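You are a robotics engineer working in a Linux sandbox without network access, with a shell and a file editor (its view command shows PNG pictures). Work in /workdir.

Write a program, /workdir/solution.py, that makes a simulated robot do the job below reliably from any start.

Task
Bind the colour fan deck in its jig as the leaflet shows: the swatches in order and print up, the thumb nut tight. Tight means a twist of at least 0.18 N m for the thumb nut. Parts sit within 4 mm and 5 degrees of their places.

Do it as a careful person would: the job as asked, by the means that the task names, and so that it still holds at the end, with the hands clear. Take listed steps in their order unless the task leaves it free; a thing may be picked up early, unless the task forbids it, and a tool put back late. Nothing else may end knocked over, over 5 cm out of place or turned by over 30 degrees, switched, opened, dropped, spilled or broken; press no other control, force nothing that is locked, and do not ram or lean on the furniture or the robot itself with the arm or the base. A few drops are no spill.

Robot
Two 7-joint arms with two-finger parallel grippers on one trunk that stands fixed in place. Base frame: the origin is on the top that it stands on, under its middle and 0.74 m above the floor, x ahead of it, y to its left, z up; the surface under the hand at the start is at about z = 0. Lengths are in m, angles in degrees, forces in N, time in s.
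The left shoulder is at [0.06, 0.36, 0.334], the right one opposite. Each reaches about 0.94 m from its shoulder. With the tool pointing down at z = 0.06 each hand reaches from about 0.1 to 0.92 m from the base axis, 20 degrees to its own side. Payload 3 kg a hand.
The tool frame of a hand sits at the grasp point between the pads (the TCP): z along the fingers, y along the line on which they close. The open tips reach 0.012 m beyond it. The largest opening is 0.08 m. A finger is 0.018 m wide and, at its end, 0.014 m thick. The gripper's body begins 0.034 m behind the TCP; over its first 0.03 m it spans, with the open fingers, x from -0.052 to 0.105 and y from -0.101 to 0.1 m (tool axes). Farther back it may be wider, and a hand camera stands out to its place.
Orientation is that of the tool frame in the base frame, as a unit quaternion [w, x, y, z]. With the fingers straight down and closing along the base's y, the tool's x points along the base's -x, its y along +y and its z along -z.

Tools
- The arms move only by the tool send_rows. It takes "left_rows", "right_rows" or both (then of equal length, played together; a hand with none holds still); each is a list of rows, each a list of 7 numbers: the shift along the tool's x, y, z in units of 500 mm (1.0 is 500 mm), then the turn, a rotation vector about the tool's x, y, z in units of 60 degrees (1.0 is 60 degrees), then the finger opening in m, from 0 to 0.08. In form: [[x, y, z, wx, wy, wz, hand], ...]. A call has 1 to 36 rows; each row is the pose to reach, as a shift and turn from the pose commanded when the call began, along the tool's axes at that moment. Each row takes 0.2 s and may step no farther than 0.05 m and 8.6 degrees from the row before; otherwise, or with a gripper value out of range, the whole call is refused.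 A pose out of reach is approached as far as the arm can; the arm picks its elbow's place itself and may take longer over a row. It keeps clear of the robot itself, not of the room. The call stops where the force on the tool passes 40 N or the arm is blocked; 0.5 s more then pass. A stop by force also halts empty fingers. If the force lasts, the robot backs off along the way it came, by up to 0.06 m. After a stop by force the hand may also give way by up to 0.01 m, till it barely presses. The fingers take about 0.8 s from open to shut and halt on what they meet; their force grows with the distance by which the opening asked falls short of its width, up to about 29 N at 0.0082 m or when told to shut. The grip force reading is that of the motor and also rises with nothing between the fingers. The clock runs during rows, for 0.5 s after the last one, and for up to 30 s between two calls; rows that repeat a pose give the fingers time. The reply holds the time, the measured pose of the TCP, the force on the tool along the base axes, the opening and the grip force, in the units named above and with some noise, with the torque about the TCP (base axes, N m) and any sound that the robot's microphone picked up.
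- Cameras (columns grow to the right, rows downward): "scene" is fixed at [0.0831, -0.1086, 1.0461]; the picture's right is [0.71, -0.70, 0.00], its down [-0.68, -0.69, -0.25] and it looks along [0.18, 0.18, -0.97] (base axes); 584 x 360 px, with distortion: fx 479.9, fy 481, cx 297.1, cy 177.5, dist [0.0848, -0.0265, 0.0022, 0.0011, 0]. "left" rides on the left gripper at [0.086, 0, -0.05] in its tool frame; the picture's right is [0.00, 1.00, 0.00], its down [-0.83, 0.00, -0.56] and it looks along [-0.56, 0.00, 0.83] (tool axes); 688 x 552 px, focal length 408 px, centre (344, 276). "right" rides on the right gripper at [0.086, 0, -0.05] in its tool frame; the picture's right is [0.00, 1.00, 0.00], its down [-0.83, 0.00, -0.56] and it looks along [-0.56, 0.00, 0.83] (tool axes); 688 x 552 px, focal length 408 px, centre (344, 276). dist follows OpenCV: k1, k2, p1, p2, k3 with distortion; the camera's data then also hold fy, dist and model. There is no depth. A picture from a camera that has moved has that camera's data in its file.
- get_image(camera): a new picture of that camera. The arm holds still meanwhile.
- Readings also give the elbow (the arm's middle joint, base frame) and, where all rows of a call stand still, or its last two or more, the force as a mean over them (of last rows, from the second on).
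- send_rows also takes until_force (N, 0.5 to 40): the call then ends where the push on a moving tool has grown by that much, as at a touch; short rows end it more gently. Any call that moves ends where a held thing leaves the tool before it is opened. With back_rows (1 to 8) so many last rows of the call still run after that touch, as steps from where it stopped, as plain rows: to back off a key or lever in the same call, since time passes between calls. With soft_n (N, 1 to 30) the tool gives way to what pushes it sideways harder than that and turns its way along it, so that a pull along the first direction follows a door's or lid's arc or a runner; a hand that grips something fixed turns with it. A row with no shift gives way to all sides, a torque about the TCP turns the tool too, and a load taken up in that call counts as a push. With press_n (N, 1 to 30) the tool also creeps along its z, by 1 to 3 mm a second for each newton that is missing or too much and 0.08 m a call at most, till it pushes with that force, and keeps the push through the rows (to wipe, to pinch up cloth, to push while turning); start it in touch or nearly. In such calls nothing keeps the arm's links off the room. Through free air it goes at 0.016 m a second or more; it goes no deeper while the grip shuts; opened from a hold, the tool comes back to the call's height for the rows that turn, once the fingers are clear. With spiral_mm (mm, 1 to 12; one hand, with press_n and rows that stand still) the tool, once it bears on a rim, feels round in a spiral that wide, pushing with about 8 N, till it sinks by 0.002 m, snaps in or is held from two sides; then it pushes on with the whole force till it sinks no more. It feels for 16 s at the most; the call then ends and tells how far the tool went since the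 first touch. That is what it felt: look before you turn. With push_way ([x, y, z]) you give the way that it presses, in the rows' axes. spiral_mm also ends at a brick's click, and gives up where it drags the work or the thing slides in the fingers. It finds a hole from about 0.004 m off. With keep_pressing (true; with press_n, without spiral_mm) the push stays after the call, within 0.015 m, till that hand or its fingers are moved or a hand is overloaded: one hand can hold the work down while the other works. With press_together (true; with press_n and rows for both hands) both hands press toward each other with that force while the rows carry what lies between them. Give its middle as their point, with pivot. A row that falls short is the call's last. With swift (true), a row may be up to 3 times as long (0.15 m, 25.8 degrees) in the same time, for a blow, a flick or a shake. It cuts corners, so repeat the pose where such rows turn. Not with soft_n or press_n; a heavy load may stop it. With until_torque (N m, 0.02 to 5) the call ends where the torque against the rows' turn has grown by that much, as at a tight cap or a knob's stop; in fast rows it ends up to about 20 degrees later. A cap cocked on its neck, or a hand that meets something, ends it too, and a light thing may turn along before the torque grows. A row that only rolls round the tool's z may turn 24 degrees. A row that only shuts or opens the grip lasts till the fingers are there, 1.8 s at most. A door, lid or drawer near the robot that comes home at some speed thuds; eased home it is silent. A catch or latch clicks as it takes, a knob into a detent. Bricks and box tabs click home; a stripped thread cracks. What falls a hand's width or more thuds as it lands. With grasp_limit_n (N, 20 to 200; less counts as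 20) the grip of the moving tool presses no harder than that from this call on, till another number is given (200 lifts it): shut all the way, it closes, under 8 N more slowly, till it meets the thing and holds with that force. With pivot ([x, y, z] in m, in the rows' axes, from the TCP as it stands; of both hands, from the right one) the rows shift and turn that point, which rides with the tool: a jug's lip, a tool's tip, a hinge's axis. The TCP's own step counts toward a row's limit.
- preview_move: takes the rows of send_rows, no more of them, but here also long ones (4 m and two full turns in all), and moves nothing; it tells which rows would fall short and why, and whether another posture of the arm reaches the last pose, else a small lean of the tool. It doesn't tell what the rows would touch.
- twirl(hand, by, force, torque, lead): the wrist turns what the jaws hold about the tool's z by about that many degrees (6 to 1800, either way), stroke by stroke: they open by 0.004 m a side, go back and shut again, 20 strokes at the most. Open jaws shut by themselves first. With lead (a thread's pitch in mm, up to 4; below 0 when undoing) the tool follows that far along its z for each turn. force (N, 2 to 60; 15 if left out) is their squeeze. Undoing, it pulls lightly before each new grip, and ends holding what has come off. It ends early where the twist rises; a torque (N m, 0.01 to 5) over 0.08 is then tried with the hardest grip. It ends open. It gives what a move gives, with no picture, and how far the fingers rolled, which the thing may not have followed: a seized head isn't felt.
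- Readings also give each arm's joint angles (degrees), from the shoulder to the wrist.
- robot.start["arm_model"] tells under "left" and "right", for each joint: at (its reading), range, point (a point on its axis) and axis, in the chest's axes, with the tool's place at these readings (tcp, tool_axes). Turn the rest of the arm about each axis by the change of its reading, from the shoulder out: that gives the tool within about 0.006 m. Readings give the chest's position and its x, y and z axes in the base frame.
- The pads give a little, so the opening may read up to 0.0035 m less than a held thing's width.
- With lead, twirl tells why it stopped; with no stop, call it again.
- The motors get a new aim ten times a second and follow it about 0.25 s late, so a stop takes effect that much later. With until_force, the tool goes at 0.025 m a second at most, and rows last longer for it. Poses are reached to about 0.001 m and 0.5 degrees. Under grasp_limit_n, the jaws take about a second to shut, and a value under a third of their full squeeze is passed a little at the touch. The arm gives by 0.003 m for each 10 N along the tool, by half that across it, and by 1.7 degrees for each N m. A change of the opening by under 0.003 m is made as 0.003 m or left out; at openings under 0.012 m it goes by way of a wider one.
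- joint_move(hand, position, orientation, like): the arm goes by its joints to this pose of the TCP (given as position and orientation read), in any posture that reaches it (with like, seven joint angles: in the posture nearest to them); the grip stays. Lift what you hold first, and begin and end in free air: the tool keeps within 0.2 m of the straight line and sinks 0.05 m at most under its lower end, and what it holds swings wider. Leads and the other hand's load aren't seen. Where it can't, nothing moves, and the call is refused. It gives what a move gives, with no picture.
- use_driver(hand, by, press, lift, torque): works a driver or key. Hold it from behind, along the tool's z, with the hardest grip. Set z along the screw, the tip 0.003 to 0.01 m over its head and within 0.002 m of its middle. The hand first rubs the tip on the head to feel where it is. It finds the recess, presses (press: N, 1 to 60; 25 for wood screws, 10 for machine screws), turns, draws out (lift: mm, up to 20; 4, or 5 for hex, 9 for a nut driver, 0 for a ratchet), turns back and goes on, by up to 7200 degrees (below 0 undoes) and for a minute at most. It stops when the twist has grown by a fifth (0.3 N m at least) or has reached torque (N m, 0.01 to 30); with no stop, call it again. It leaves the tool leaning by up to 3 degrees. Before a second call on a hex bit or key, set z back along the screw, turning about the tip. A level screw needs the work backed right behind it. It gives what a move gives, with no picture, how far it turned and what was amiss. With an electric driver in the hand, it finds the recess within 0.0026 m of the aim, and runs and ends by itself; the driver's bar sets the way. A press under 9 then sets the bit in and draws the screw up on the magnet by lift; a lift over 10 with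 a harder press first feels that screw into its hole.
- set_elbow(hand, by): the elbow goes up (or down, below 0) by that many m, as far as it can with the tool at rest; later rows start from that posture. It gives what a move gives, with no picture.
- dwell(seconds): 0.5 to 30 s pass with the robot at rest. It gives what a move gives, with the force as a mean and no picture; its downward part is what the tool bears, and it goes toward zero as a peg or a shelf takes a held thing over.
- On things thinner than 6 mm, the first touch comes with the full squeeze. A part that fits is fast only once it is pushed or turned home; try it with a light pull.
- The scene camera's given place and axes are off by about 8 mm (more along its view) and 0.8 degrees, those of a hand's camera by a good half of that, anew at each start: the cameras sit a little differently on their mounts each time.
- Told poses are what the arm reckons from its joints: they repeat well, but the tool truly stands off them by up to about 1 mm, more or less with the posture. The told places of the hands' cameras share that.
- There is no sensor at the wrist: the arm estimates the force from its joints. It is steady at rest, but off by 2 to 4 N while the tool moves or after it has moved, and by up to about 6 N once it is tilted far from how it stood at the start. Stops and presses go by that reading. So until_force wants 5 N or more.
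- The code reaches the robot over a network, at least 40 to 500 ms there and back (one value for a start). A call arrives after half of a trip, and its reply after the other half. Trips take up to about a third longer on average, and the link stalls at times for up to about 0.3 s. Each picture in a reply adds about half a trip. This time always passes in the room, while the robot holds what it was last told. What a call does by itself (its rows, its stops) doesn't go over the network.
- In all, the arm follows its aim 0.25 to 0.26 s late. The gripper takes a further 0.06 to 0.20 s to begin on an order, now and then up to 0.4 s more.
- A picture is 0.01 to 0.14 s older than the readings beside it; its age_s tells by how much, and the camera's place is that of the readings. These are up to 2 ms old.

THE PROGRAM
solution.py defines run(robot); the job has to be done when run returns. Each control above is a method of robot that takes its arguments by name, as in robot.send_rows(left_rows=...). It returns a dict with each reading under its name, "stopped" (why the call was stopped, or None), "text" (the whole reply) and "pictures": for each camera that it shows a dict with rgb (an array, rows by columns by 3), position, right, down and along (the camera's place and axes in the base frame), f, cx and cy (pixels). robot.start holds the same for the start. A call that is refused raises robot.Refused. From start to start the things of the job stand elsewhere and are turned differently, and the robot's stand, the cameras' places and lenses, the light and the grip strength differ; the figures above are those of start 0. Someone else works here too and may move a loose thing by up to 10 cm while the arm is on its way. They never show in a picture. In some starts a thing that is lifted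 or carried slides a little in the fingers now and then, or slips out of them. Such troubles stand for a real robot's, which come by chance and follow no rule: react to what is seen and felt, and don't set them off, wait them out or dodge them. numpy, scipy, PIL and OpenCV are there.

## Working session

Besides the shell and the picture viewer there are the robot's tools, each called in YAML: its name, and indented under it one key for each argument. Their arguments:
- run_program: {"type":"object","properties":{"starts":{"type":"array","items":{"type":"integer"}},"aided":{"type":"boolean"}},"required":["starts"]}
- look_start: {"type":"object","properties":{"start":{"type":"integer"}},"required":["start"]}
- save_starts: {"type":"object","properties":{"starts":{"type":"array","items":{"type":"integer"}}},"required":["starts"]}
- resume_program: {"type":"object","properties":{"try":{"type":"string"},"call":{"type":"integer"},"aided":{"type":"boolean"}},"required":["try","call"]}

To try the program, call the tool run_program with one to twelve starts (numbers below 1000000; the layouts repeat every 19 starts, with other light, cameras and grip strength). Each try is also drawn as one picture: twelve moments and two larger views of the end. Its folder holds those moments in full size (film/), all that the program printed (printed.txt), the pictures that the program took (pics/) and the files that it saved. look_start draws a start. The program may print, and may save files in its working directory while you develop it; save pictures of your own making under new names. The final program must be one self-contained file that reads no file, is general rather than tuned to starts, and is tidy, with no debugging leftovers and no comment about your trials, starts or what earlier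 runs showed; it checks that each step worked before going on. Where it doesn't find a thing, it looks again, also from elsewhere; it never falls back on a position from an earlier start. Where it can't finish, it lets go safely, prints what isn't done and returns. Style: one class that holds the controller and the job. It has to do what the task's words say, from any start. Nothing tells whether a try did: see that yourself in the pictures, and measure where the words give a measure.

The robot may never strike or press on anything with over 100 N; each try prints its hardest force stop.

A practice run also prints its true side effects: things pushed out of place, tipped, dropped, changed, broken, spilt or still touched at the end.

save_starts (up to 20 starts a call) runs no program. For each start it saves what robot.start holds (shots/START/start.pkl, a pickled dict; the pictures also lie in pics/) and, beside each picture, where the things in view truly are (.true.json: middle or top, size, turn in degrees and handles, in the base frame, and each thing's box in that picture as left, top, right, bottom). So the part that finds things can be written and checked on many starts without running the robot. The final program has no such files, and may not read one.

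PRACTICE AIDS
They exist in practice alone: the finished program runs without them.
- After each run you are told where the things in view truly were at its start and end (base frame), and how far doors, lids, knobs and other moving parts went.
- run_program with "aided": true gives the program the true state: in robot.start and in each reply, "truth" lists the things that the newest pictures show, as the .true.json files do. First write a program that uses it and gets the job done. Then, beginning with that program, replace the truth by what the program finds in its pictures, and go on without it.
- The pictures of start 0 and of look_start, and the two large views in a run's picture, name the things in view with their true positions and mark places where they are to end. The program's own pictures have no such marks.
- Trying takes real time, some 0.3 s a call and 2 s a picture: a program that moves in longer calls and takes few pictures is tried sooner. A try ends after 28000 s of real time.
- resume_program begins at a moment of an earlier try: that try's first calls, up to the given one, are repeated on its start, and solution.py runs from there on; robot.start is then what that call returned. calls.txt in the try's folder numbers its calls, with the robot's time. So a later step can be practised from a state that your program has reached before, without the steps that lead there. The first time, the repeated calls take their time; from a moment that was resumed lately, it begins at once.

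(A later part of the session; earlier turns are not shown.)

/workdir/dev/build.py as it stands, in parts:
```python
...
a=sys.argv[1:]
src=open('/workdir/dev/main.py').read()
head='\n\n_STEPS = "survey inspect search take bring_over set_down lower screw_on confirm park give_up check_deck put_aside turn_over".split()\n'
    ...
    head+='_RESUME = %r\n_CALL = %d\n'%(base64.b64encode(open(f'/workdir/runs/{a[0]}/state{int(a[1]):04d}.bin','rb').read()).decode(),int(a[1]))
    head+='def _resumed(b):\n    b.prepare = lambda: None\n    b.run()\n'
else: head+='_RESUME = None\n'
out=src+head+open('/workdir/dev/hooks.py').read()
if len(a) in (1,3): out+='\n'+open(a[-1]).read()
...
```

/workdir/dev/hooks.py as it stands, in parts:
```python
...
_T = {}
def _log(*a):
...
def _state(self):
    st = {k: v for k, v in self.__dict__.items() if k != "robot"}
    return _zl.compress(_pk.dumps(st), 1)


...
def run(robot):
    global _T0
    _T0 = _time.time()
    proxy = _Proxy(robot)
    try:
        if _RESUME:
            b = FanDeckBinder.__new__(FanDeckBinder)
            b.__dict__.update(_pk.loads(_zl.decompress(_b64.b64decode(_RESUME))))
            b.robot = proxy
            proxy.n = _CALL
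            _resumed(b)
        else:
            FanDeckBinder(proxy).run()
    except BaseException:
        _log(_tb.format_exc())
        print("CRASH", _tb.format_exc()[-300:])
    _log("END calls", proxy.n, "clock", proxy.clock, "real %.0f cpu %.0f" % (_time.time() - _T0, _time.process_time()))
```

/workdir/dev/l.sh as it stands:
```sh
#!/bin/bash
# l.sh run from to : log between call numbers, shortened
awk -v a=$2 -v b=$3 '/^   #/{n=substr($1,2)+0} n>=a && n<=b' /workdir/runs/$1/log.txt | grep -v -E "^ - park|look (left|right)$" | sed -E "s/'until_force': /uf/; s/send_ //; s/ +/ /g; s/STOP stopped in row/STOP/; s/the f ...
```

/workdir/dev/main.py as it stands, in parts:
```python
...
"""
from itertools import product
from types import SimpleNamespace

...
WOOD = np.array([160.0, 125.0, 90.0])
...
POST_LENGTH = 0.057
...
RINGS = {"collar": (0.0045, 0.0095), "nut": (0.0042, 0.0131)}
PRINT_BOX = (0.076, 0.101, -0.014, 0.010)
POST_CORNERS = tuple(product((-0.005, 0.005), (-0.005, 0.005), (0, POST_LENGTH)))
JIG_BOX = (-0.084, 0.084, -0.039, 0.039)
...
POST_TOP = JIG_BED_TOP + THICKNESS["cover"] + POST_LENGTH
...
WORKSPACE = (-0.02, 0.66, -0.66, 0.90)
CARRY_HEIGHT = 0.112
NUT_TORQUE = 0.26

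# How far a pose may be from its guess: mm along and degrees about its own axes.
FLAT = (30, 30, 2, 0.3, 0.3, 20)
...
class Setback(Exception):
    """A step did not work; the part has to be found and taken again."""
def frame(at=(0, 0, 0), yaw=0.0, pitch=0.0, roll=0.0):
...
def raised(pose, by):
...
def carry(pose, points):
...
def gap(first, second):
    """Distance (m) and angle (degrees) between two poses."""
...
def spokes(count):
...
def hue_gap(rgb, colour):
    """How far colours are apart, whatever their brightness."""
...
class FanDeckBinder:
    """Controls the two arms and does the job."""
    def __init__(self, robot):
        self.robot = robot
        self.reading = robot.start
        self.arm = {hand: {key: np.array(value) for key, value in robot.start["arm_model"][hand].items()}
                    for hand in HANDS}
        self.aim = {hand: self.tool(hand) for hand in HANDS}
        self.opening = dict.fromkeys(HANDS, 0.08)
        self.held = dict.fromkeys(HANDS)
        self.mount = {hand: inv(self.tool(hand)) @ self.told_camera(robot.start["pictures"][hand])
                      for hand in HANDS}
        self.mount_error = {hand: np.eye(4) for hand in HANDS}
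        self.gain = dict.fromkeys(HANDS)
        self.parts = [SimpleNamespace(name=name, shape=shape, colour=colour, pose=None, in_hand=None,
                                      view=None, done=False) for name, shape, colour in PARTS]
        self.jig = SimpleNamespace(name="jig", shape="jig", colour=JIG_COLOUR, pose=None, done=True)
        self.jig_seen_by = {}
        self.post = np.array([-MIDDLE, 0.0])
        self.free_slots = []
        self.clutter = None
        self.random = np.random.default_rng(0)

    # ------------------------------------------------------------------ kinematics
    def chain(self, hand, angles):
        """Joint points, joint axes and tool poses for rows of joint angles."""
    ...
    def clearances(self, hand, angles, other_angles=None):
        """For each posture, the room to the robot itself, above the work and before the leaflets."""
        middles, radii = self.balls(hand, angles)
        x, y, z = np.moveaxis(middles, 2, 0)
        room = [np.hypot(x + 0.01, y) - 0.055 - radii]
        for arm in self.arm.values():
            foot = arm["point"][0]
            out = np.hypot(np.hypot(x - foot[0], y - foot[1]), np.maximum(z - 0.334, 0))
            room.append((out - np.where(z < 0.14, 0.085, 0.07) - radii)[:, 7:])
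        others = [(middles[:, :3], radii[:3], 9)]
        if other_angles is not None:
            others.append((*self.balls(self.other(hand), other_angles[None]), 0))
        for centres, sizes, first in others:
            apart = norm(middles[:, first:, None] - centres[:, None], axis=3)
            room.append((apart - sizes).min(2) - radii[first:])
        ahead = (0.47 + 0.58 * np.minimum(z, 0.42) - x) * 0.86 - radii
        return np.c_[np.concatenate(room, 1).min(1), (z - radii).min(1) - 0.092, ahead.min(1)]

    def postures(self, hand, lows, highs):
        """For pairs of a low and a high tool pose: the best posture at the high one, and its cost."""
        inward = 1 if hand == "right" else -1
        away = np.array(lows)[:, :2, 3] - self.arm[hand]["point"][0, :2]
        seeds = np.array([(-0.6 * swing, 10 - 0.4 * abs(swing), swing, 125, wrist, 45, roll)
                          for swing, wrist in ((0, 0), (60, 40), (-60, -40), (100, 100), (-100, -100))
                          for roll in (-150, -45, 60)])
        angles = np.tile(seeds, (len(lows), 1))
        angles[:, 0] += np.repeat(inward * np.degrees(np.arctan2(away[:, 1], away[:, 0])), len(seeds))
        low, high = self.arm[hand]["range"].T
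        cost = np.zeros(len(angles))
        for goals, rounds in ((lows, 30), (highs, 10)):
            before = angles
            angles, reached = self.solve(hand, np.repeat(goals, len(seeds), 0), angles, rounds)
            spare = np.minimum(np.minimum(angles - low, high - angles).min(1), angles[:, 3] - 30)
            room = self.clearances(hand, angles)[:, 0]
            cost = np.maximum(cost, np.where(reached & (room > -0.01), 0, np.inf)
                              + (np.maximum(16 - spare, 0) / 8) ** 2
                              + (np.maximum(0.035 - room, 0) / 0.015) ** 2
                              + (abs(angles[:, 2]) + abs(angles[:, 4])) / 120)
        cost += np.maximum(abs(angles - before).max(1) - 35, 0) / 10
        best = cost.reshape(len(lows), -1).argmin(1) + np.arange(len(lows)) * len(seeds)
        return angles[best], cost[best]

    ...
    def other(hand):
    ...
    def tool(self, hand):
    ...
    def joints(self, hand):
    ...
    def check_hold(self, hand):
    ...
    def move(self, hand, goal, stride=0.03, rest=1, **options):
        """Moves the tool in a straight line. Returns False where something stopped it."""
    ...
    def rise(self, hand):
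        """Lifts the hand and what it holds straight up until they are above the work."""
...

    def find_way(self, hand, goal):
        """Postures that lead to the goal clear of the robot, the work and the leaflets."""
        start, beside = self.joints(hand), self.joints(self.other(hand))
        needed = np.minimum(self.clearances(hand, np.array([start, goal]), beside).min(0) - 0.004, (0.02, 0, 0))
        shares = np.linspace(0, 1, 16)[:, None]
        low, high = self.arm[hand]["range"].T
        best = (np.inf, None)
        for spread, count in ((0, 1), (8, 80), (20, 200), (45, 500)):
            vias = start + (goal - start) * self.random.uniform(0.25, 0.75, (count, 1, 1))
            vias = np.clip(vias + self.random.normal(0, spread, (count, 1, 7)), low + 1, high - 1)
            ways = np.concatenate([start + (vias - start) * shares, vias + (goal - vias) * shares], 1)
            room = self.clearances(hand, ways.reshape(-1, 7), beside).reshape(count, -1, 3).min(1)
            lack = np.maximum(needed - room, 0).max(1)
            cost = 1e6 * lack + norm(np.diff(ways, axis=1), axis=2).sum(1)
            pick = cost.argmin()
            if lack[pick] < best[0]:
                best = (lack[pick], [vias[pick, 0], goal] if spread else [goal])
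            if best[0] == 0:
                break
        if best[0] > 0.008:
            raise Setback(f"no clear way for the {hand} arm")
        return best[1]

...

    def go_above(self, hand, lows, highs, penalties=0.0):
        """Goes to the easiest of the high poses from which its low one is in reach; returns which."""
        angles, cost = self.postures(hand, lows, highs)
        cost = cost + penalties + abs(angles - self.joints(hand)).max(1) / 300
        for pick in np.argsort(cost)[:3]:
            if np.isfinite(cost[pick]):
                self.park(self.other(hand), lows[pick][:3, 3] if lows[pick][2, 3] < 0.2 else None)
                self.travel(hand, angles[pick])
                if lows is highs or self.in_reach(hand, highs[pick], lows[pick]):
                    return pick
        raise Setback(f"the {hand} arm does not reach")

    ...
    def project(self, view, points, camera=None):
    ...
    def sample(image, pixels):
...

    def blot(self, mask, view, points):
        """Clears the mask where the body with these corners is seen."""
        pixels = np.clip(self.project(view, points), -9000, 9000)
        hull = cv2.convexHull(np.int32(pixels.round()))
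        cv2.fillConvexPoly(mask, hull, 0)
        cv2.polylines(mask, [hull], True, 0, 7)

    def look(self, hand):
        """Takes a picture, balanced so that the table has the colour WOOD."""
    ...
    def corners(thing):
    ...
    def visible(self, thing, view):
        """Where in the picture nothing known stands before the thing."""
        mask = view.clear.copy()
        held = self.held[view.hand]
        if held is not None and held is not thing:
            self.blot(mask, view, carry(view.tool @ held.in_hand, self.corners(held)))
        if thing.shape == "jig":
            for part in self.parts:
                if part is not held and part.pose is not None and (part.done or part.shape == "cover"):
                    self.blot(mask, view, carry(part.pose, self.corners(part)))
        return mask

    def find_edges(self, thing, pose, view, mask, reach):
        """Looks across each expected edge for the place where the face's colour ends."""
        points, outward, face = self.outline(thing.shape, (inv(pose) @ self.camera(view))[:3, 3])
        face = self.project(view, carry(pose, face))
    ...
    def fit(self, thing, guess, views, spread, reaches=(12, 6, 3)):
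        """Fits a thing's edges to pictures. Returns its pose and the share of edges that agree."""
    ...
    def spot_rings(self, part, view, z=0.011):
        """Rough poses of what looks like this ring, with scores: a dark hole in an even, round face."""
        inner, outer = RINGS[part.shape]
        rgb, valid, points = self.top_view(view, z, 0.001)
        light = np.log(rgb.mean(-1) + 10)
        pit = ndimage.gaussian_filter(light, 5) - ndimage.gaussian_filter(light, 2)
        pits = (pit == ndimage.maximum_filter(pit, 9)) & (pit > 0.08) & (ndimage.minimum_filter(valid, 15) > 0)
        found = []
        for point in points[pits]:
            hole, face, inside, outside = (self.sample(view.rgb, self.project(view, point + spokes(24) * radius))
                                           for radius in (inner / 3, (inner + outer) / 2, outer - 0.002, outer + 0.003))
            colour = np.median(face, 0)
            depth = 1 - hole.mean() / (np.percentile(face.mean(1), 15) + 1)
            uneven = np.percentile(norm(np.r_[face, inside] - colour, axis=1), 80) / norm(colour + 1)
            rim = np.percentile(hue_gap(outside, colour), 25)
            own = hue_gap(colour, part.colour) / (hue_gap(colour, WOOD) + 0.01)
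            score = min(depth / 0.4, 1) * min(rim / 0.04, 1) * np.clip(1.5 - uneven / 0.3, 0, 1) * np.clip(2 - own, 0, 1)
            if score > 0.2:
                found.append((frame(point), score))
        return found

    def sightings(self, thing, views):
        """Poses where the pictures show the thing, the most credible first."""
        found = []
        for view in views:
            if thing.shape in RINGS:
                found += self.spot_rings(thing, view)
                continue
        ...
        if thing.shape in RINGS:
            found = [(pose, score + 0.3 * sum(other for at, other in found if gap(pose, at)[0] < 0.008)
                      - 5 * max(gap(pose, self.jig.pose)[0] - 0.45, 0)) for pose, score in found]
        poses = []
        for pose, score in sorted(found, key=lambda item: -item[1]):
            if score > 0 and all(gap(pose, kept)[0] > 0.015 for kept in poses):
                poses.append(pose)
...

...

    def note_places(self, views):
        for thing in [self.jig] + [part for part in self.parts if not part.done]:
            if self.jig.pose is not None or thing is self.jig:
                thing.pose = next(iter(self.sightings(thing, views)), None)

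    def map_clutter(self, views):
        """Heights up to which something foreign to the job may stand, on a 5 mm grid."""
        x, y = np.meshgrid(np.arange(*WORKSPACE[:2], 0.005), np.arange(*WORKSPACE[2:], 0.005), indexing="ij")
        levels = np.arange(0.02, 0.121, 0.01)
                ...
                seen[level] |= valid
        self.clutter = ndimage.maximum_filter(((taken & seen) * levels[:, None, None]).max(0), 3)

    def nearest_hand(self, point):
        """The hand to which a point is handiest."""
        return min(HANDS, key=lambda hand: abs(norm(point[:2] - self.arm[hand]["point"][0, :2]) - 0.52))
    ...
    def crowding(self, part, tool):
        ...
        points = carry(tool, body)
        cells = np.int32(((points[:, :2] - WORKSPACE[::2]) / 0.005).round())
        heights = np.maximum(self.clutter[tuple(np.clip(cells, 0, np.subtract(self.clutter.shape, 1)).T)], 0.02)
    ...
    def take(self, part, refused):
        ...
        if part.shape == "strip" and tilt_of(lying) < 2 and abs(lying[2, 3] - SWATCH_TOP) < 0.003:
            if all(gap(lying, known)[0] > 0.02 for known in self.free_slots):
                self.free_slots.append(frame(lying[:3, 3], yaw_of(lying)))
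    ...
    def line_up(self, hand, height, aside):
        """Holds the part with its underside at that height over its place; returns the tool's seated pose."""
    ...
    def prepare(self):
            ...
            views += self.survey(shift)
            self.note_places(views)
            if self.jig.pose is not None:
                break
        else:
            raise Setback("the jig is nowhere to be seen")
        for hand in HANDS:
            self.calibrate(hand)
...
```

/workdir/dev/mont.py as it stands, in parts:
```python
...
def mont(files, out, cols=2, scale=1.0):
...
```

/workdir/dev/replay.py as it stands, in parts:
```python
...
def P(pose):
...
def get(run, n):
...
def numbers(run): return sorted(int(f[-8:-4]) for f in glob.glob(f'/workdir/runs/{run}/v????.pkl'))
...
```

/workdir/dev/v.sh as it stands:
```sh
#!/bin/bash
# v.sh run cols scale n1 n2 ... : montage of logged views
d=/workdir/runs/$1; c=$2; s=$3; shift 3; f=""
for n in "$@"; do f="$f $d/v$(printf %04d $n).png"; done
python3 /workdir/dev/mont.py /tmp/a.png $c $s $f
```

View /tmp/a.png

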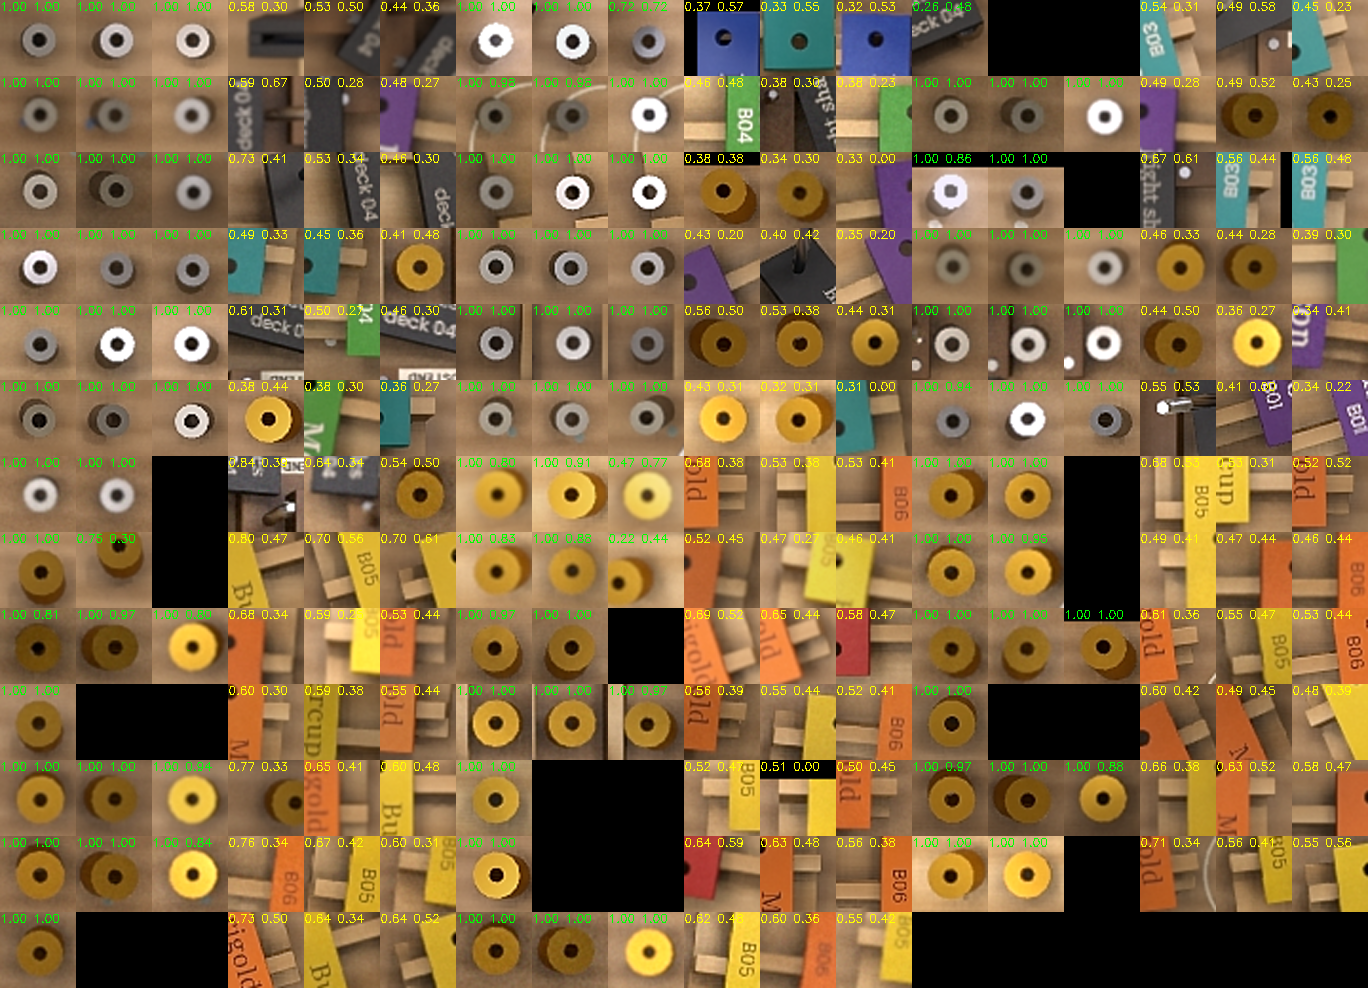

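```bash
cd /workdir; for r in 013_start0 013_start4; do grep -A3 -E "^ - lower" runs/$r/log.txt | grep -E "fit " | grep -v jig | sed -E 's/.*fit ([a-z]+).*share/\1/; s/vs truth.*//; s/moved//' | tr '\n' ';'; echo; grep "grasp" runs/$r/log.txt | sed 's/slot None//; s/grasp//; s/ 0.0 / /; s/ 180.0\]/]/' | tr -d '\n'; echo; done
```

```text
back 0.94  2.3 mm 1.5 deg ;purple 1.00  0.9 mm 2.2 deg ;blue 1.00  0.1 mm 0.3 deg ;teal 0.98  0.5 mm 0.9 deg ;green 1.00  0.2 mm 0.4 deg ;yellow 0.95  0.8 mm 0.4 deg ;orange 0.98  1.0 mm 0.6 deg ;red 1.00  0.3 mm 0.2 deg ;pink 0.96  0.4 mm 0.6 deg ;front 0.98  0.2 mm 0.4 deg ;spacer 1.00  0.5 mm 0.3 deg ;
   right [0.0 50.0 | 180.0 0.0]    right [38.0 5.0 | 180.0 0.0]    left [38.0 5.0 | 180.0 0.0]    left [38.0 5.0 | 180.0 0.0]    right [38.0 5.0 | 180.0 0.0]    right [38.0 5.0 | 180.0 0.0]    right [47.0 5.0 | 180.0 0.0]    right [38.0 5.0 | 180.0 0.0]    left [38.0 5.0 | 180.0 0.0]    right [38.0 5.0 | 180.0 0.0]    right [38.0 5.0 | 180.0 0.0]    right [0.0 4.5 | -60.0 0.0] 
back 0.96  3.7 mm 2.1 deg ;purple 0.96  0.8 mm 0.4 deg ;blue 0.99  0.5 mm 0.2 deg ;teal 0.98  0.7 mm 0.9 deg ;green 0.95  0.7 mm 0.0 deg ;yellow 0.93  1.1 mm 0.9 deg ;orange 0.93  0.9 mm 0.9 deg ;
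   right [0.0 50.0 | 180.0 0.0]    right [38.0 5.0 | 180.0 0.0]    left [56.0 5.0 | 180.0 0.0]    right [38.0 5.0 | 180.0 0.0]    right [47.0 5.0 | 180.0 0.0]    right [38.0 5.0 | 180.0 0.0]    right [38.0 5.0 | 180.0 0.0]    right [38.0 5.0 | 180.0 0.0]    left [38.0 5.0 | 180.0 0.0] 
```

```bash
cd /workdir/dev; cat > ed.py <<'EOF'
F='/workdir/dev/main.py'
s=open(F).read()
def rep(a,b):
    global s
    assert s.count(a)==1,(s.count(a),a)
    s=s.replace(a,b)
def between(a,b,new):
    global s
    i=s.index(a); j=s.index(b,i+1); s=s[:i]+new+s[j:]
def save():
    compile(s,F,'exec'); open(F,'w').write(s)
EOF
python3 - <<'EOF'
from ed import *
rep("""        self.clutter = None
""","""        self.clutter = None
        self.frontier = np.full(round((WORKSPACE[3] - WORKSPACE[2]) / CELL), 0.46)
""")
rep("CARRY_HEIGHT = 0.112\n","CELL = 0.005\nCARRY_HEIGHT = 0.112\n")
rep("""        ahead = (0.47 + 0.58 * np.minimum(z, 0.42) - x) * 0.86 - radii
""","""        ahead = (np.minimum(self.free_up_to(y) + 0.58 * z, 0.74) - x) * 0.86 - radii
""")
rep("""    def postures(self, hand""",'''    def free_up_to(self, y):
        """The x at which the leaflets, which lean away from the robot, stand on the table."""
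        return self.frontier[np.clip(np.int32((y - WORKSPACE[2]) / CELL), 0, len(self.frontier) - 1)]

    def postures(self, hand''')
rep("""        for goals, rounds in ((lows, 30), (highs, 10)):""","""        for goals, rounds, nearest in ((lows, 30, -0.025), (highs, 10, 0.0)):""")
rep("""            room = self.clearances(hand, angles)[:, 0]
            cost = np.maximum(cost, np.where(reached & (room > -0.01), 0, np.inf)
""","""            room, _, ahead = self.clearances(hand, angles).T
            cost = np.maximum(cost, np.where(reached & (room > -0.01) & (ahead > nearest), 0, np.inf)
                              + np.maximum(0.015 - ahead, 0) / 0.015
""")
rep('''        """Heights up to which something foreign to the job may stand, on a 5 mm grid."""
        x, y = np.meshgrid(np.arange(*WORKSPACE[:2], 0.005), np.arange(*WORKSPACE[2:], 0.005), indexing="ij")''','''        """Maps the heights up to which something foreign to the job may stand, and the leaflets' foot."""
        x, y = np.meshgrid(np.arange(*WORKSPACE[:2], CELL), np.arange(*WORKSPACE[2:], CELL), indexing="ij")''')
rep("""levels[:, None, None]).max(0), 3)
""","""levels[:, None, None]).max(0), 3)
        bulky = ndimage.grey_opening((taken[0] & (x > 0.44)).astype(int), 11) > 0
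        self.frontier = ndimage.minimum_filter1d(np.where(bulky, x, 0.64).min(0), 25) - 0.015
""")
rep("WORKSPACE[::2]) / 0.005)","WORKSPACE[::2]) / CELL)")
rep("""        for point in points[pits]:
""","""        for point in points[pits & (points[..., 0] < self.free_up_to(points[..., 1]) + 0.04)]:
""")
rep("""            if score > 0.2:
                found.append((frame(point), score))
""","""            if score > 0.5:
                pose, share = self.fit(part, frame(point), [view], (3, 3, 1, 0.1, 0.1, 0.01), (4, 2))
                if score * share > 0.5:
                    found.append((pose, score * share))
""")
rep("""            found = [(pose, score + 0.3 * sum(other for at, other in found if gap(pose, at)[0] < 0.008)
                      - 5 * max(gap(pose, self.jig.pose)[0] - 0.45, 0)) for pose, score in found]
""","""            found = [(pose, score + 0.3 * sum(other for at, other in found if gap(pose, at)[0] < 0.008))
                     for pose, score in found]
""")
rep("if score > 0 and all(gap","if all(gap")
rep("""        self.note_places(views)
        self.map_clutter(views)
""","""        self.note_places(views)
        self.map_clutter(views)
        for part in self.parts:
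            if part.shape in RINGS:
                part.pose = next(iter(self.sightings(part, views)), None)
""")
between("    def note_places(","    def map_clutter(",'''    def note_places(self, views):
        """Notes where the jig and the plates are."""
        for thing in [self.jig] + [part for part in self.parts if part.shape not in RINGS]:
            thing.pose = next(iter(self.sightings(thing, views)), None)

''')
rep("""                    self.blot(mask, view, carry(part.pose, self.corners(part)))
        return mask
""","""                    self.blot(mask, view, carry(part.pose, self.corners(part)))
        elif thing.done and thing.shape != "cover":
            post = carry(self.parts[0].pose, POST_CORNERS)
            self.blot(mask, view, np.maximum(post, (-1, -1, thing.pose[2, 3])), 1)
        return mask
""")
rep("""    def blot(self, mask, view, points):""","""    def blot(self, mask, view, points, border=7):""")
rep("cv2.polylines(mask, [hull], True, 0, 7)","cv2.polylines(mask, [hull], True, 0, border)")
rep("POST_CORNERS = tuple(product((-0.005, 0.005), (-0.005, 0.005), (0, POST_LENGTH)))","POST_CORNERS = tuple(product((-0.0045, 0.0045), (-0.0045, 0.0045), (0, POST_LENGTH)))")
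between("    def find_way(","    def go_above(",'''    def find_way(self, hand, goal, detour):
        """Postures that lead to the goal clear of the robot, the work and the leaflets."""
        start, beside = self.joints(hand), self.joints(self.other(hand))
        needed = np.minimum(self.clearances(hand, np.array([start, goal]), beside).min(0) - 0.004, (0.02, 0, 0))
        shares = np.linspace(0, 1, 16)[:, None]
        low, high = self.arm[hand]["range"].T
        best = (np.inf, None)
        for spread, count in ((0, 1), (8, 80), (20, 200), (45, 500))[2 * detour:]:
            vias = start + (goal - start) * self.random.uniform(0.25, 0.75, (count, 1, 1))
            vias = np.clip(vias + self.random.normal(0, spread, (count, 1, 7)), low + 1, high - 1)
            ways = np.concatenate([start + (vias - start) * shares, vias + (goal - vias) * shares], 1)
            room = self.clearances(hand, ways.reshape(-1, 7), beside).reshape(count, -1, 3)
            lack = np.maximum(needed - room.min(1), 0).max(1)
            cost = 1e6 * lack + norm(np.diff(ways, axis=1), axis=2).sum(1) - detour * 2000 * room[..., 0].mean(1)
            pick = cost.argmin()
            if lack[pick] < best[0]:
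                best = (lack[pick], [vias[pick, 0], goal] if spread else [goal])
            if best[0] == 0:
                break
        if best[0] > 0.008:
            raise Setback(f"no clear way for the {hand} arm")
        return best[1]

    def swing(self, hand, goal):
        """Turns the joints evenly to a posture."""
        start = self.joints(hand)
        for angles in np.linspace(start, goal, int(abs(goal - start)[:6].max() // 70) + 2)[1:]:
            pose = self.chain(hand, angles[None])[2][0]
            quaternion = Rotation.from_matrix(pose[:3, :3]).as_quat(scalar_first=True)
            self.reading = self.robot.joint_move(hand=hand, position=pose[:3, 3].tolist(),
                                                 orientation=quaternion.tolist(), like=angles.tolist())
            arrived = not self.reading["stopped"] and gap(pose, self.tool(hand))[0] < 0.006
            self.aim[hand] = pose if arrived else self.tool(hand)
            self.check_hold(hand)
            if self.reading["stopped"]:
                raise Setback(f"the {hand} arm was stopped on its way")

    def travel(self, hand, goal):
        """Takes the arm through free air to a posture."""
        if abs(goal - self.joints(hand)).max() < 1:
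            return
        self.rise(hand)
        for detour in (False, True, True, True):
            with suppress(self.robot.Refused):
                for corner in self.find_way(hand, goal, detour):
                    self.swing(hand, corner)
                return
        raise Setback(f"the {hand} arm finds no way")

    def park(self, hand, work=None):
        """Raises an arm out of the way, its narrow side toward work that is close to its foot."""
        posture = np.array(PARKED)
        parked = abs(posture - self.joints(hand))[1:].max() < 15
        away = np.ones(2) if work is None else work[:2] - self.arm[hand]["point"][0, :2]
        if norm(away) < 0.3:
            posture[0] = np.degrees(np.arctan2(away[1], away[0])) * (1 if hand == "right" else -1)
        if not parked:
            self.travel(hand, posture)
        elif norm(away) < 0.3 and abs(posture[0] - self.joints(hand)[0]) > 15:
            with suppress(Setback):
                self.travel(hand, posture)

''')
rep("from itertools import product\n","from contextlib import suppress\nfrom itertools import product\n")
rep("NUT_TORQUE = 0.26\n","NUT_TORQUE = 0.26\nPARKED = (-20.0, -25, 0, 70, 0, 110, 0)\n")
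save()
h=open('hooks.py').read()
h=h.replace("""            b.robot = proxy
""","""            b.robot = proxy
            if not hasattr(b, "frontier"):
                b.frontier = np.full(312, 0.5)
""")
open('hooks.py','w').write(h)
EOF
cat > x_nut.py <<'EOF'
def _screw(self, hand):
    open("state%04d.bin" % self.robot.n, "wb").write(_state(self))
    seated = self.line_up(hand, POST_TOP + 0.003, (0, 0, 0))
    self.move(hand, raised(self.aim[hand], -0.01), 0.001, 0, until_force=6)
    self.look(hand); _log("NUT", _T["thumb nut"]["centre"], _T["thumb nut"]["yaw"])
    self.reading = self.robot.send_rows(**{hand + "_rows": [[0, 0, 0, 0, 0, 0, 0]] * 4}, press_n=6)
    self.look(hand); _log("NUT", _T["thumb nut"]["centre"], _T["thumb nut"]["yaw"])
    for k in range(8):
        self.reading = self.robot.twirl(hand=hand, by=360, force=20, torque=0.26, lead=2)
        self.look(hand); _log("NUT", _T["thumb nut"], self.joints(hand))
        if "twist" in self.reading["text"]: break
    raise KeyboardInterrupt
FanDeckBinder.screw_on = _screw
EOF
grep "== install spacer" ../runs/013_start0/log.txt
```

```text
== install spacer collar call 354 clock 479.7 real 414 cpu 33
```

```bash
cd /workdir/dev; ./build.py 013_start0 354 x_nut.py
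```

```text
(no output)
```

resume_program:
  try: "013_start0"
  call: 354
  aided: true

```text
start 0: the program ran to its end; ended at 480 s after 0 calls; force stops 0; side effects: none; picture: runs/014_start0/film.png
truly, at the start (base frame, m): back cover middle [0.391, 0.036, 0.044], turned -124.0 degrees; purple swatch middle [0.363, 0.155, 0.016], turned -89.0 degrees; blue swatch middle [0.297, -0.227, 0.016], turned -84.0 degrees; teal swatch middle [0.202, 0.227, 0.016], turned 91.0 degrees; green swatch middle [0.456, -0.209, 0.016], turned -84.0 degrees; yellow swatch middle [0.205, 0.077, 0.016], turned -89.0 degrees; orange swatch middle [0.362, 0.23, 0.016], turned -89.0 degrees; red swatch middle [0.305, -0.301, 0.016], turned 96.0 degrees; pink swatch middle [0.203, 0.152, 0.016], turned -89.0 degrees; front cover middle [0.448, -0.135, 0.016], turned -84.0 degrees; spacer collar middle [0.332, 0.31, 0.005], turned -29.0 degrees; thumb nut middle [0.464, -0.284, 0.012], turned 96.0 degrees; leaflet middle [0.638, -0.011, 0.133], turned -91.0 degrees; ribbed drying board middle [0.283, 0.153, 0.007], turned -89.0 degrees; ribbed drying board middle [0.376, -0.218, 0.007], turned -84.0 degrees
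truly, at the end (base frame, m): back cover middle [0.336, -0.03, 0.049], turned -90.0 degrees; purple swatch middle [0.336, -0.03, 0.024], turned -90.0 degrees; blue swatch middle [0.336, -0.031, 0.028], turned -90.0 degrees; teal swatch middle [0.336, -0.029, 0.032], turned -90.0 degrees; green swatch middle [0.335, -0.029, 0.036], turned -90.0 degrees; yellow swatch middle [0.337, -0.03, 0.04], turned -90.0 degrees; orange swatch middle [0.336, -0.029, 0.044], turned -90.0 degrees; red swatch middle [0.336, -0.03, 0.048], turned -90.0 degrees; pink swatch middle [0.336, -0.029, 0.052], turned -90.0 degrees; front cover middle [0.337, -0.029, 0.056], turned -90.0 degrees; spacer collar middle [0.332, 0.31, 0.005], turned -29.0 degrees; thumb nut middle [0.464, -0.284, 0.012], turned 96.0 degrees; ribbed drying board middle [0.283, 0.153, 0.007], turned -89.0 degrees; ribbed drying board middle [0.376, -0.218, 0.007], turned -84.0 degrees; leaflet middle [0.638, -0.011, 0.133], turned -91.0 degrees
CRASH  % self.robot.n, "wb").write(_state(self))
                                                     ~~~~~~^^^^^^
  File "solution.py", line 1267, in _state
    return _zl.compress(_pk.dumps(st), 1)
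                        ~~~~~~~~~^^^^
AttributeError: Can't get local object '_resumed.<locals>.<lambda>'
```

```bash
cd /workdir/dev; sed -i 's/b.prepare = lambda: None/FanDeckBinder.prepare = lambda s: None/' build.py; sed -i 's/    st = {k: v for k, v in self.__dict__.items() if k != "robot"}/    st = {k: v for k, v in self.__dict__.items() if k != "robot"}\n    for p in self.parts:\n        if p.done:\n            p.view = None/' hooks.py; ./build.py 013_start0 354 x_nut.py
```

```text
(no output)
```

resume_program:
  try: "013_start0"
  call: 354
  aided: true

```text
start 0: the program ran to its end; ended at 797 s after 125 calls; force stops 0; side effects: none; picture: runs/015_start0/film.png
truly, at the start (base frame, m): back cover middle [0.391, 0.036, 0.044], turned -124.0 degrees; purple swatch middle [0.363, 0.155, 0.016], turned -89.0 degrees; blue swatch middle [0.297, -0.227, 0.016], turned -84.0 degrees; teal swatch middle [0.202, 0.227, 0.016], turned 91.0 degrees; green swatch middle [0.456, -0.209, 0.016], turned -84.0 degrees; yellow swatch middle [0.205, 0.077, 0.016], turned -89.0 degrees; orange swatch middle [0.362, 0.23, 0.016], turned -89.0 degrees; red swatch middle [0.305, -0.301, 0.016], turned 96.0 degrees; pink swatch middle [0.203, 0.152, 0.016], turned -89.0 degrees; front cover middle [0.448, -0.135, 0.016], turned -84.0 degrees; spacer collar middle [0.332, 0.31, 0.005], turned -29.0 degrees; thumb nut middle [0.464, -0.284, 0.012], turned 96.0 degrees; leaflet middle [0.638, -0.011, 0.133], turned -91.0 degrees; ribbed drying board middle [0.283, 0.153, 0.007], turned -89.0 degrees; ribbed drying board middle [0.376, -0.218, 0.007], turned -84.0 degrees
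truly, at the end (base frame, m): back cover middle [0.336, -0.03, 0.048], turned -91.0 degrees; purple swatch middle [0.335, -0.03, 0.024], turned -91.0 degrees; blue swatch middle [0.335, -0.03, 0.028], turned -91.0 degrees; teal swatch middle [0.335, -0.029, 0.032], turned -91.0 degrees; green swatch middle [0.335, -0.029, 0.036], turned -90.0 degrees; yellow swatch middle [0.336, -0.03, 0.04], turned -90.0 degrees; orange swatch middle [0.335, -0.029, 0.044], turned -91.0 degrees; red swatch middle [0.336, -0.03, 0.048], turned -91.0 degrees; pink swatch middle [0.336, -0.03, 0.052], turned -91.0 degrees; front cover middle [0.336, -0.03, 0.056], turned -90.0 degrees; spacer collar middle [0.288, -0.03, 0.062], turned -156.0 degrees; thumb nut middle [0.288, -0.029, 0.073], turned 83.0 degrees; ribbed drying board middle [0.283, 0.153, 0.007], turned -89.0 degrees; ribbed drying board middle [0.376, -0.218, 0.007], turned -84.0 degrees; leaflet middle [0.638, -0.011, 0.133], turned -91.0 degrees
CRASH  in new
    out = old(self, *a, **k)
  File "solution.py", line 1167, in install
    (self.screw_on if part.shape == "nut" else self.lower)(hand)
    ~~~~~~~~~~~~~~~~~~~~~~~~~~~~~~~~~~~~~~~~~~~~~~~~~~~~~~^^^^^^
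  File "solution.py", line 1357, in _screw
    raise KeyboardInterrupt
KeyboardInterrupt
```

```bash
cd /workdir; grep -E "==|SETBACK|grasp| - (set|screw)" runs/015_start0/log.txt; ls runs/015_start0/state*; grep -A100 -m1 -B6 "NUT" runs/015_start0/log.txt | grep -v -E "look|fit jig" | sed -E "s/'size'.*'yaw'/yaw/; s/'box.*\}//; s/\{'name': 'thumb nut', //" | cut -c1-420 | head -34
```

```text
== install spacer collar call 354 clock 0 real 0 cpu 0
  grasp right [0.0 0.0 4.5 | -60.0 0.0 180.0] slot None
== install thumb nut call 386 clock 522.4 real 39 cpu 2
  grasp right [0.0 0.0 0.5 | -165.0 0.0 -180.0] slot None
    (self.screw_on if part.shape == "nut" else self.lower)(hand)
runs/015_start0/state0354.bin
runs/015_start0/state0386.bin
runs/015_start0/state0459.bin
  in hand [0.2 -0.1 0.1 | -165.0 0.3 -179.5]
   #463 616s send_ r  at [288.8 -29.9  95. ] F [0.2, 0.2, -0.2] op 0.0258 g 29  
   #464 619s send_ r {'until_force': 6} at [288.5 -30.2  87.8] F [-0.9, 0.8, 1.1] op 0.0258 g 29 STOP stopped in row 10 (right hand): the force on the tool changed by as much as was asked; the commanded pose now  
NUT [0.288, -0.03, 0.081] 96.0
   #466 620s send_ r {'press_n': 6} at [288.4 -30.   87.7] F [-1.6, 0.0, 4.2] op 0.0258 g 29  
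      TEXT right joints allow a turn about the tool's z of: [80.0, -290.0] [0.04, -0.06, 0.26]
NUT [0.288, -0.03, 0.081] 96.0
   #468 648s twirl r {'by': 360, 'force': 20, 'torque': 0.26, 'lead': 2} at [287.9 -29.9  86.1] F [-0.4, 0.7, 0.4] op 0.0409 g 0  
      TEXT fingers rolled: 360.0 / strokes: 3 [0.0, -0.14, 0.25]
NUT 'centre': [0.288, -0.03, 0.079], yaw: 95.0, 'tilt': 0, 'foot_top_z': [0.073, 0.086]} [ 42.2   7.7  12.1 155.3  -3.2  17.8  42. ]
   #470 676s twirl r {'by': 360, 'force': 20, 'torque': 0.26, 'lead': 2} at [289.3 -29.8  85.6] F [-0.1, -1.1, -0.2] op 0.0407 g 0  
      TEXT fingers rolled: 360.0 / strokes: 3 [0.06, 0.0, 0.17]
NUT 'centre': [0.288, -0.03, 0.078], yaw: 92.0, 'tilt': 0, 'foot_top_z': [0.072, 0.085]} [ 38.8   8.   15.1 155.1  -4.1  17.7  42.8]
   #472 705s twirl r {'by': 360, 'force': 20, 'torque': 0.26, 'lead': 2} at [288.4 -29.1  84.8] F [-1.2, 0.5, -1.0] op 0.0407 g 0  
      TEXT fingers rolled: 360.0 / strokes: 3 [-0.09, -0.24, 0.19]
NUT 'centre': [0.288, -0.029, 0.077], yaw: 83.0, 'tilt': 0, 'foot_top_z': [0.07, 0.083]} [ 37.    8.3  16.8 155.1  -5.3  17.6  43.5]
   #474 733s twirl r {'by': 360, 'force': 20, 'torque': 0.26, 'lead': 2} at [288.8 -28.9  83.6] F [-0.3, 0.6, -0.3] op 0.0386 g 0  
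      TEXT fingers rolled: 360.0 / strokes: 3 [-0.08, -0.05, 0.2]
NUT 'centre': [0.288, -0.029, 0.076], yaw: 82.0, 'tilt': 0, 'foot_top_z': [0.069, 0.082]} [ 35.9   8.6  17.7 155.1  -5.3  17.1  43.6]
   #476 761s twirl r {'by': 360, 'force': 20, 'torque': 0.26, 'lead': 2} at [288.6 -29.4  81.9] F [0.8, 0.9, 0.0] op 0.0386 g 0  
      TEXT fingers rolled: 360.0 / strokes: 3 [-0.1, 0.07, 0.19]
NUT 'centre': [0.288, -0.029, 0.074], yaw: 82.0, 'tilt': 0, 'foot_top_z': [0.068, 0.081]} [ 35.1   8.8  18.4 155.3  -4.3  16.5  42.8]
   #478 797s twirl r {'by': 360, 'force': 20, 'torque': 0.26, 'lead': 2} at [287.9 -30.3  82.1] F [0.1, 1.0, 0.7] op 0.0391 g 0 STOP the twist at the wrist rose to the torque asked for 
      TEXT fingers rolled: 328.0 / strokes: 4 / stopped: the twist at the wrist rose to the torque asked for [-0.1, -0.08, 0.07]
NUT 'centre': [0.288, -0.029, 0.073], yaw: 83.0, 'tilt': 0, 'foot_top_z': [0.067, 0.08]} [ 27.2   9.3  25.4 155.5  -8.8  16.5   3.9]
Traceback (most recent call last):
  File "solution.py", line 1338, in run
    _resumed(b)
    ~~~~~~~~^^^
  File "solution.py", line 1196, in _resumed
    b.run()
    ~~~~~^^
  File "solution.py", line 1182, in run
    self.install(part)
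```

```bash
cd /workdir; tail -2 runs/015_start0/calls.txt; dev/l.sh 015_start0 386 460 | grep -E "fit thumb| - " | grep -v "share 0.[0-4]" | cut -c1-140 | head -30; dev/v.sh 015_start0 3 0.66 386 $(ls runs/015_start0/v*.png | sed 's/.*v0//; s/.png//' | awk '$1>386' | head -2) 460 465 479
```

```text
478 797.3 s twirl
479 797.3 s get_image
 - inspect thumb nut call 386
 - search thumb nut call 392
 - survey call 395
 - survey call 415
 fit thumb nut v[419] [466.2 -287.2 11.0 | 0.0 -0.0 -0.0] share 0.91 moved 1.1 mm 0.0 deg T [ 2.2 -3.2 -7.5]
 - inspect thumb nut call 436
 fit thumb nut v[444] [466.8 -282.4 11.2 | -0.0 -0.0 0.0] share 0.80 moved 0.5 mm 0.0 deg T [ 2.8 1.6 -7.3]
 fit thumb nut v[441, 444] [464.1 -284.3 18.0 | 0.0 -0.1 -0.0] share 0.90 moved 7.6 mm 0.1 deg T [ 0.1 -0.3 -0.5]
 - take thumb nut call 444
 fit thumb nut v[448] [463.7 -284.4 18.9 | 0.0 -0.2 -0.0] share 0.97 moved 0.9 mm 0.0 deg T [-0.3 -0.4 0.4]
 fit thumb nut v[450] [462.7 -284.9 19.2 | 0.0 -0.2 -0.0] share 0.95 moved 1.1 mm 0.1 deg T [-1.3 -0.9 0.7]
 fit thumb nut v[448, 450] [464.1 -284.4 18.1 | -0.0 -0.4 0.0] share 0.91 moved 0.9 mm 0.2 deg T [ 0.1 -0.4 -0.4]
 fit thumb nut v[453] [462.7 -284.8 19.1 | -0.0 -0.3 0.0] share 0.91 moved 1.7 mm 0.0 deg T [-1.3 -0.8 0.6]
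 fit thumb nut v[448, 450, 453] [463.8 -284.5 18.4 | -0.0 -0.6 0.1] share 0.89 moved 0.4 mm 0.3 deg T [-0.1 -0.5 -0.1]
 - bring_over right call 456
 fit thumb nut v[460] [289.3 -31.0 111.6 | 0.3 0.3 0.4] share 1.00 moved 0.4 mm 0.4 deg T [0.2 0.1 0.1]
```

View /tmp/a.png

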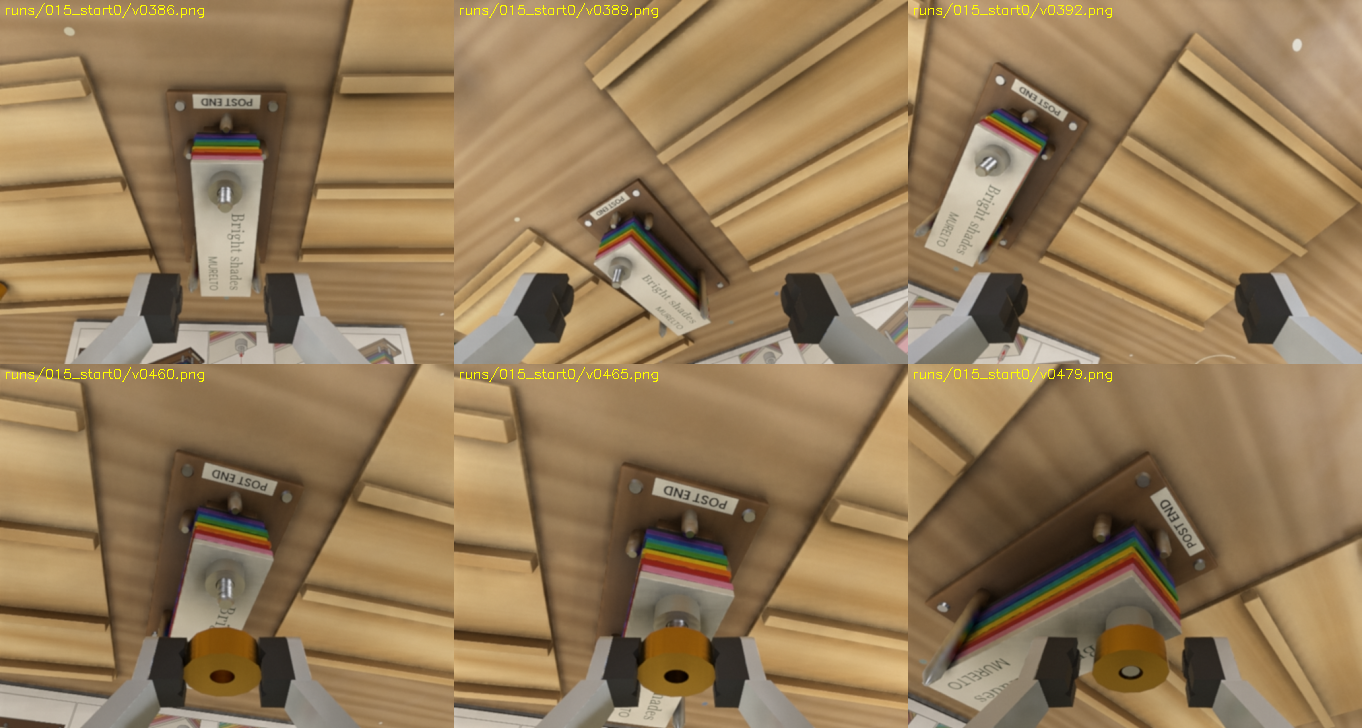

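```bash
cd /workdir/dev; cat > x_nut2.py <<'EOF'
def _resumed(self):
    hand = "right"
    self.reading = self.robot.start; self.held[hand] = None; self.aim[hand] = self.tool(hand)
    def nut():
        self.look(hand); _log("NUT", _T["thumb nut"]["centre"], _T["thumb nut"]["yaw"], "cover", _T["back cover"]["yaw"], self.joints(hand)[6])
    nut()
    for t in (0.15, 0.26, 0.35, 0.45, 0.6, 0.9, 1.5):
        self.reading = self.robot.twirl(hand=hand, by=120, force=20, torque=t, lead=1.25)
        nut()
    raise KeyboardInterrupt
EOF
cp ../runs/015_start0/state0459.bin ../runs/015_start0/state0479.bin; ./build.py 015_start0 479 x_nut2.py
cat > t.py <<'EOF'
from replay import *
run='015_start0'; ims=[]
for n in numbers(run):
    if not 395<n<437: continue
    b,v=get(run,n); p=b.parts[-1]; inner,outer=RINGS['nut']; point=np.array([.464,-.2843,.018])
    px=np.int32(b.project(v,point))
    if not(0<px[0]<688 and 0<px[1]<552): continue
    hole, face, inside, outside = (b.sample(v.rgb, b.project(v, point + spokes(24) * radius)) for radius in (inner / 3, (inner + outer) / 2, outer - 0.002, outer + 0.003))
    colour = np.median(face, 0)
    depth = 1 - hole.mean() / (np.percentile(face.mean(1), 15) + 1)
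    uneven = np.percentile(norm(np.r_[face, inside] - colour, axis=1), 80) / norm(colour + 1)
    rim = np.percentile(hue_gap(outside, colour), [25,50])
    own = hue_gap(colour, p.colour) / (hue_gap(colour, WOOD) + 0.01)
    print(n,px,colour.round(),'depth %.2f uneven %.2f own %.2f'%(depth,uneven,own),rim,[(P(a),round(s,2)) for a,s in b.spot_rings(p,v)], b.fit(p,frame(point),[v],(3,3,1,.1,.1,.01),(4,2))[1])
    ims.append(cv2.copyMakeBorder(np.uint8(np.clip(v.rgb,0,255))[...,::-1],40,40,40,40,0)[px[1]:px[1]+80,px[0]:px[0]+80])
mont(ims,'/tmp/a.png',6,2.5)
EOF
python3 t.py
```

```text
398 [130 464] [67. 65. 67.] depth 0.02 uneven 0.01 own 2.11 [0.002 0.004] [] 0.0
401 [385 321] [281. 255. 158.] depth 0.63 uneven 0.08 own 3.25 [0.036 0.037] [] 0.8125
404 [146 301] [276. 260. 222.] depth 0.73 uneven 0.04 own 2.68 [0.067 0.077] [] 0.84375
419 [191 403] [227. 169.  50.] depth 0.66 uneven 0.07 own 0.12 [0.138 0.151] [('[466.2 -287.2 11.0 | 0.0 -0.0 -0.0]', np.float64(0.91))] 0.875
422 [449 255] [281. 270. 245.] depth 0.65 uneven 0.02 own 2.43 [0.08  0.084] [] 0.921875
425 [210 237] [278. 256. 178.] depth 0.73 uneven 0.07 own 3.59 [0.031 0.035] [] 0.796875
```

View /tmp/a.png

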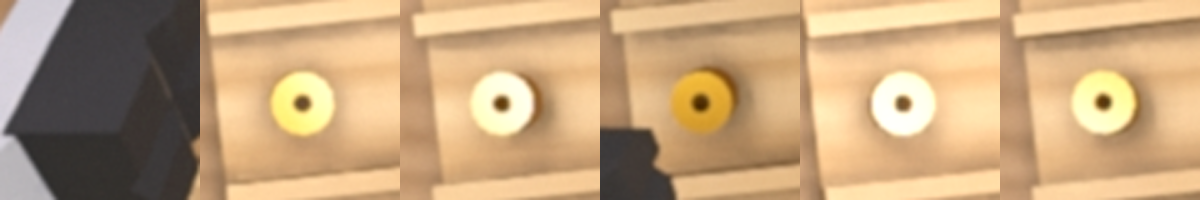

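resume_program:
  try: "015_start0"
  call: 479
  aided: true

```text
start 0: the program ran to its end; ended at 905 s after 15 calls; force stops 0; side effects: none; picture: runs/016_start0/film.png
truly, at the start (base frame, m): back cover middle [0.391, 0.036, 0.044], turned -124.0 degrees; purple swatch middle [0.363, 0.155, 0.016], turned -89.0 degrees; blue swatch middle [0.297, -0.227, 0.016], turned -84.0 degrees; teal swatch middle [0.202, 0.227, 0.016], turned 91.0 degrees; green swatch middle [0.456, -0.209, 0.016], turned -84.0 degrees; yellow swatch middle [0.205, 0.077, 0.016], turned -89.0 degrees; orange swatch middle [0.362, 0.23, 0.016], turned -89.0 degrees; red swatch middle [0.305, -0.301, 0.016], turned 96.0 degrees; pink swatch middle [0.203, 0.152, 0.016], turned -89.0 degrees; front cover middle [0.448, -0.135, 0.016], turned -84.0 degrees; spacer collar middle [0.332, 0.31, 0.005], turned -29.0 degrees; thumb nut middle [0.464, -0.284, 0.012], turned 96.0 degrees; leaflet middle [0.638, -0.011, 0.133], turned -91.0 degrees; ribbed drying board middle [0.283, 0.153, 0.007], turned -89.0 degrees; ribbed drying board middle [0.376, -0.218, 0.007], turned -84.0 degrees
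truly, at the end (base frame, m): back cover middle [0.336, -0.03, 0.048], turned -91.0 degrees; purple swatch middle [0.336, -0.03, 0.024], turned -91.0 degrees; blue swatch middle [0.336, -0.03, 0.028], turned -90.0 degrees; teal swatch middle [0.336, -0.029, 0.032], turned -90.0 degrees; green swatch middle [0.336, -0.029, 0.036], turned -90.0 degrees; yellow swatch middle [0.337, -0.03, 0.04], turned -90.0 degrees; orange swatch middle [0.336, -0.029, 0.044], turned -90.0 degrees; red swatch middle [0.336, -0.03, 0.048], turned -90.0 degrees; pink swatch middle [0.337, -0.029, 0.052], turned -91.0 degrees; front cover middle [0.337, -0.029, 0.056], turned -90.0 degrees; spacer collar middle [0.289, -0.029, 0.062], turned -156.0 degrees; thumb nut middle [0.288, -0.029, 0.073], turned 71.0 degrees; ribbed drying board middle [0.283, 0.153, 0.007], turned -89.0 degrees; ribbed drying board middle [0.376, -0.218, 0.007], turned -84.0 degrees; leaflet middle [0.638, -0.011, 0.133], turned -91.0 degrees
CRASH Traceback (most recent call last):
  File "solution.py", line 1338, in run
    _resumed(b)
    ~~~~~~~~^^^
  File "solution.py", line 1355, in _resumed
    raise KeyboardInterrupt
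KeyboardInterrupt
```

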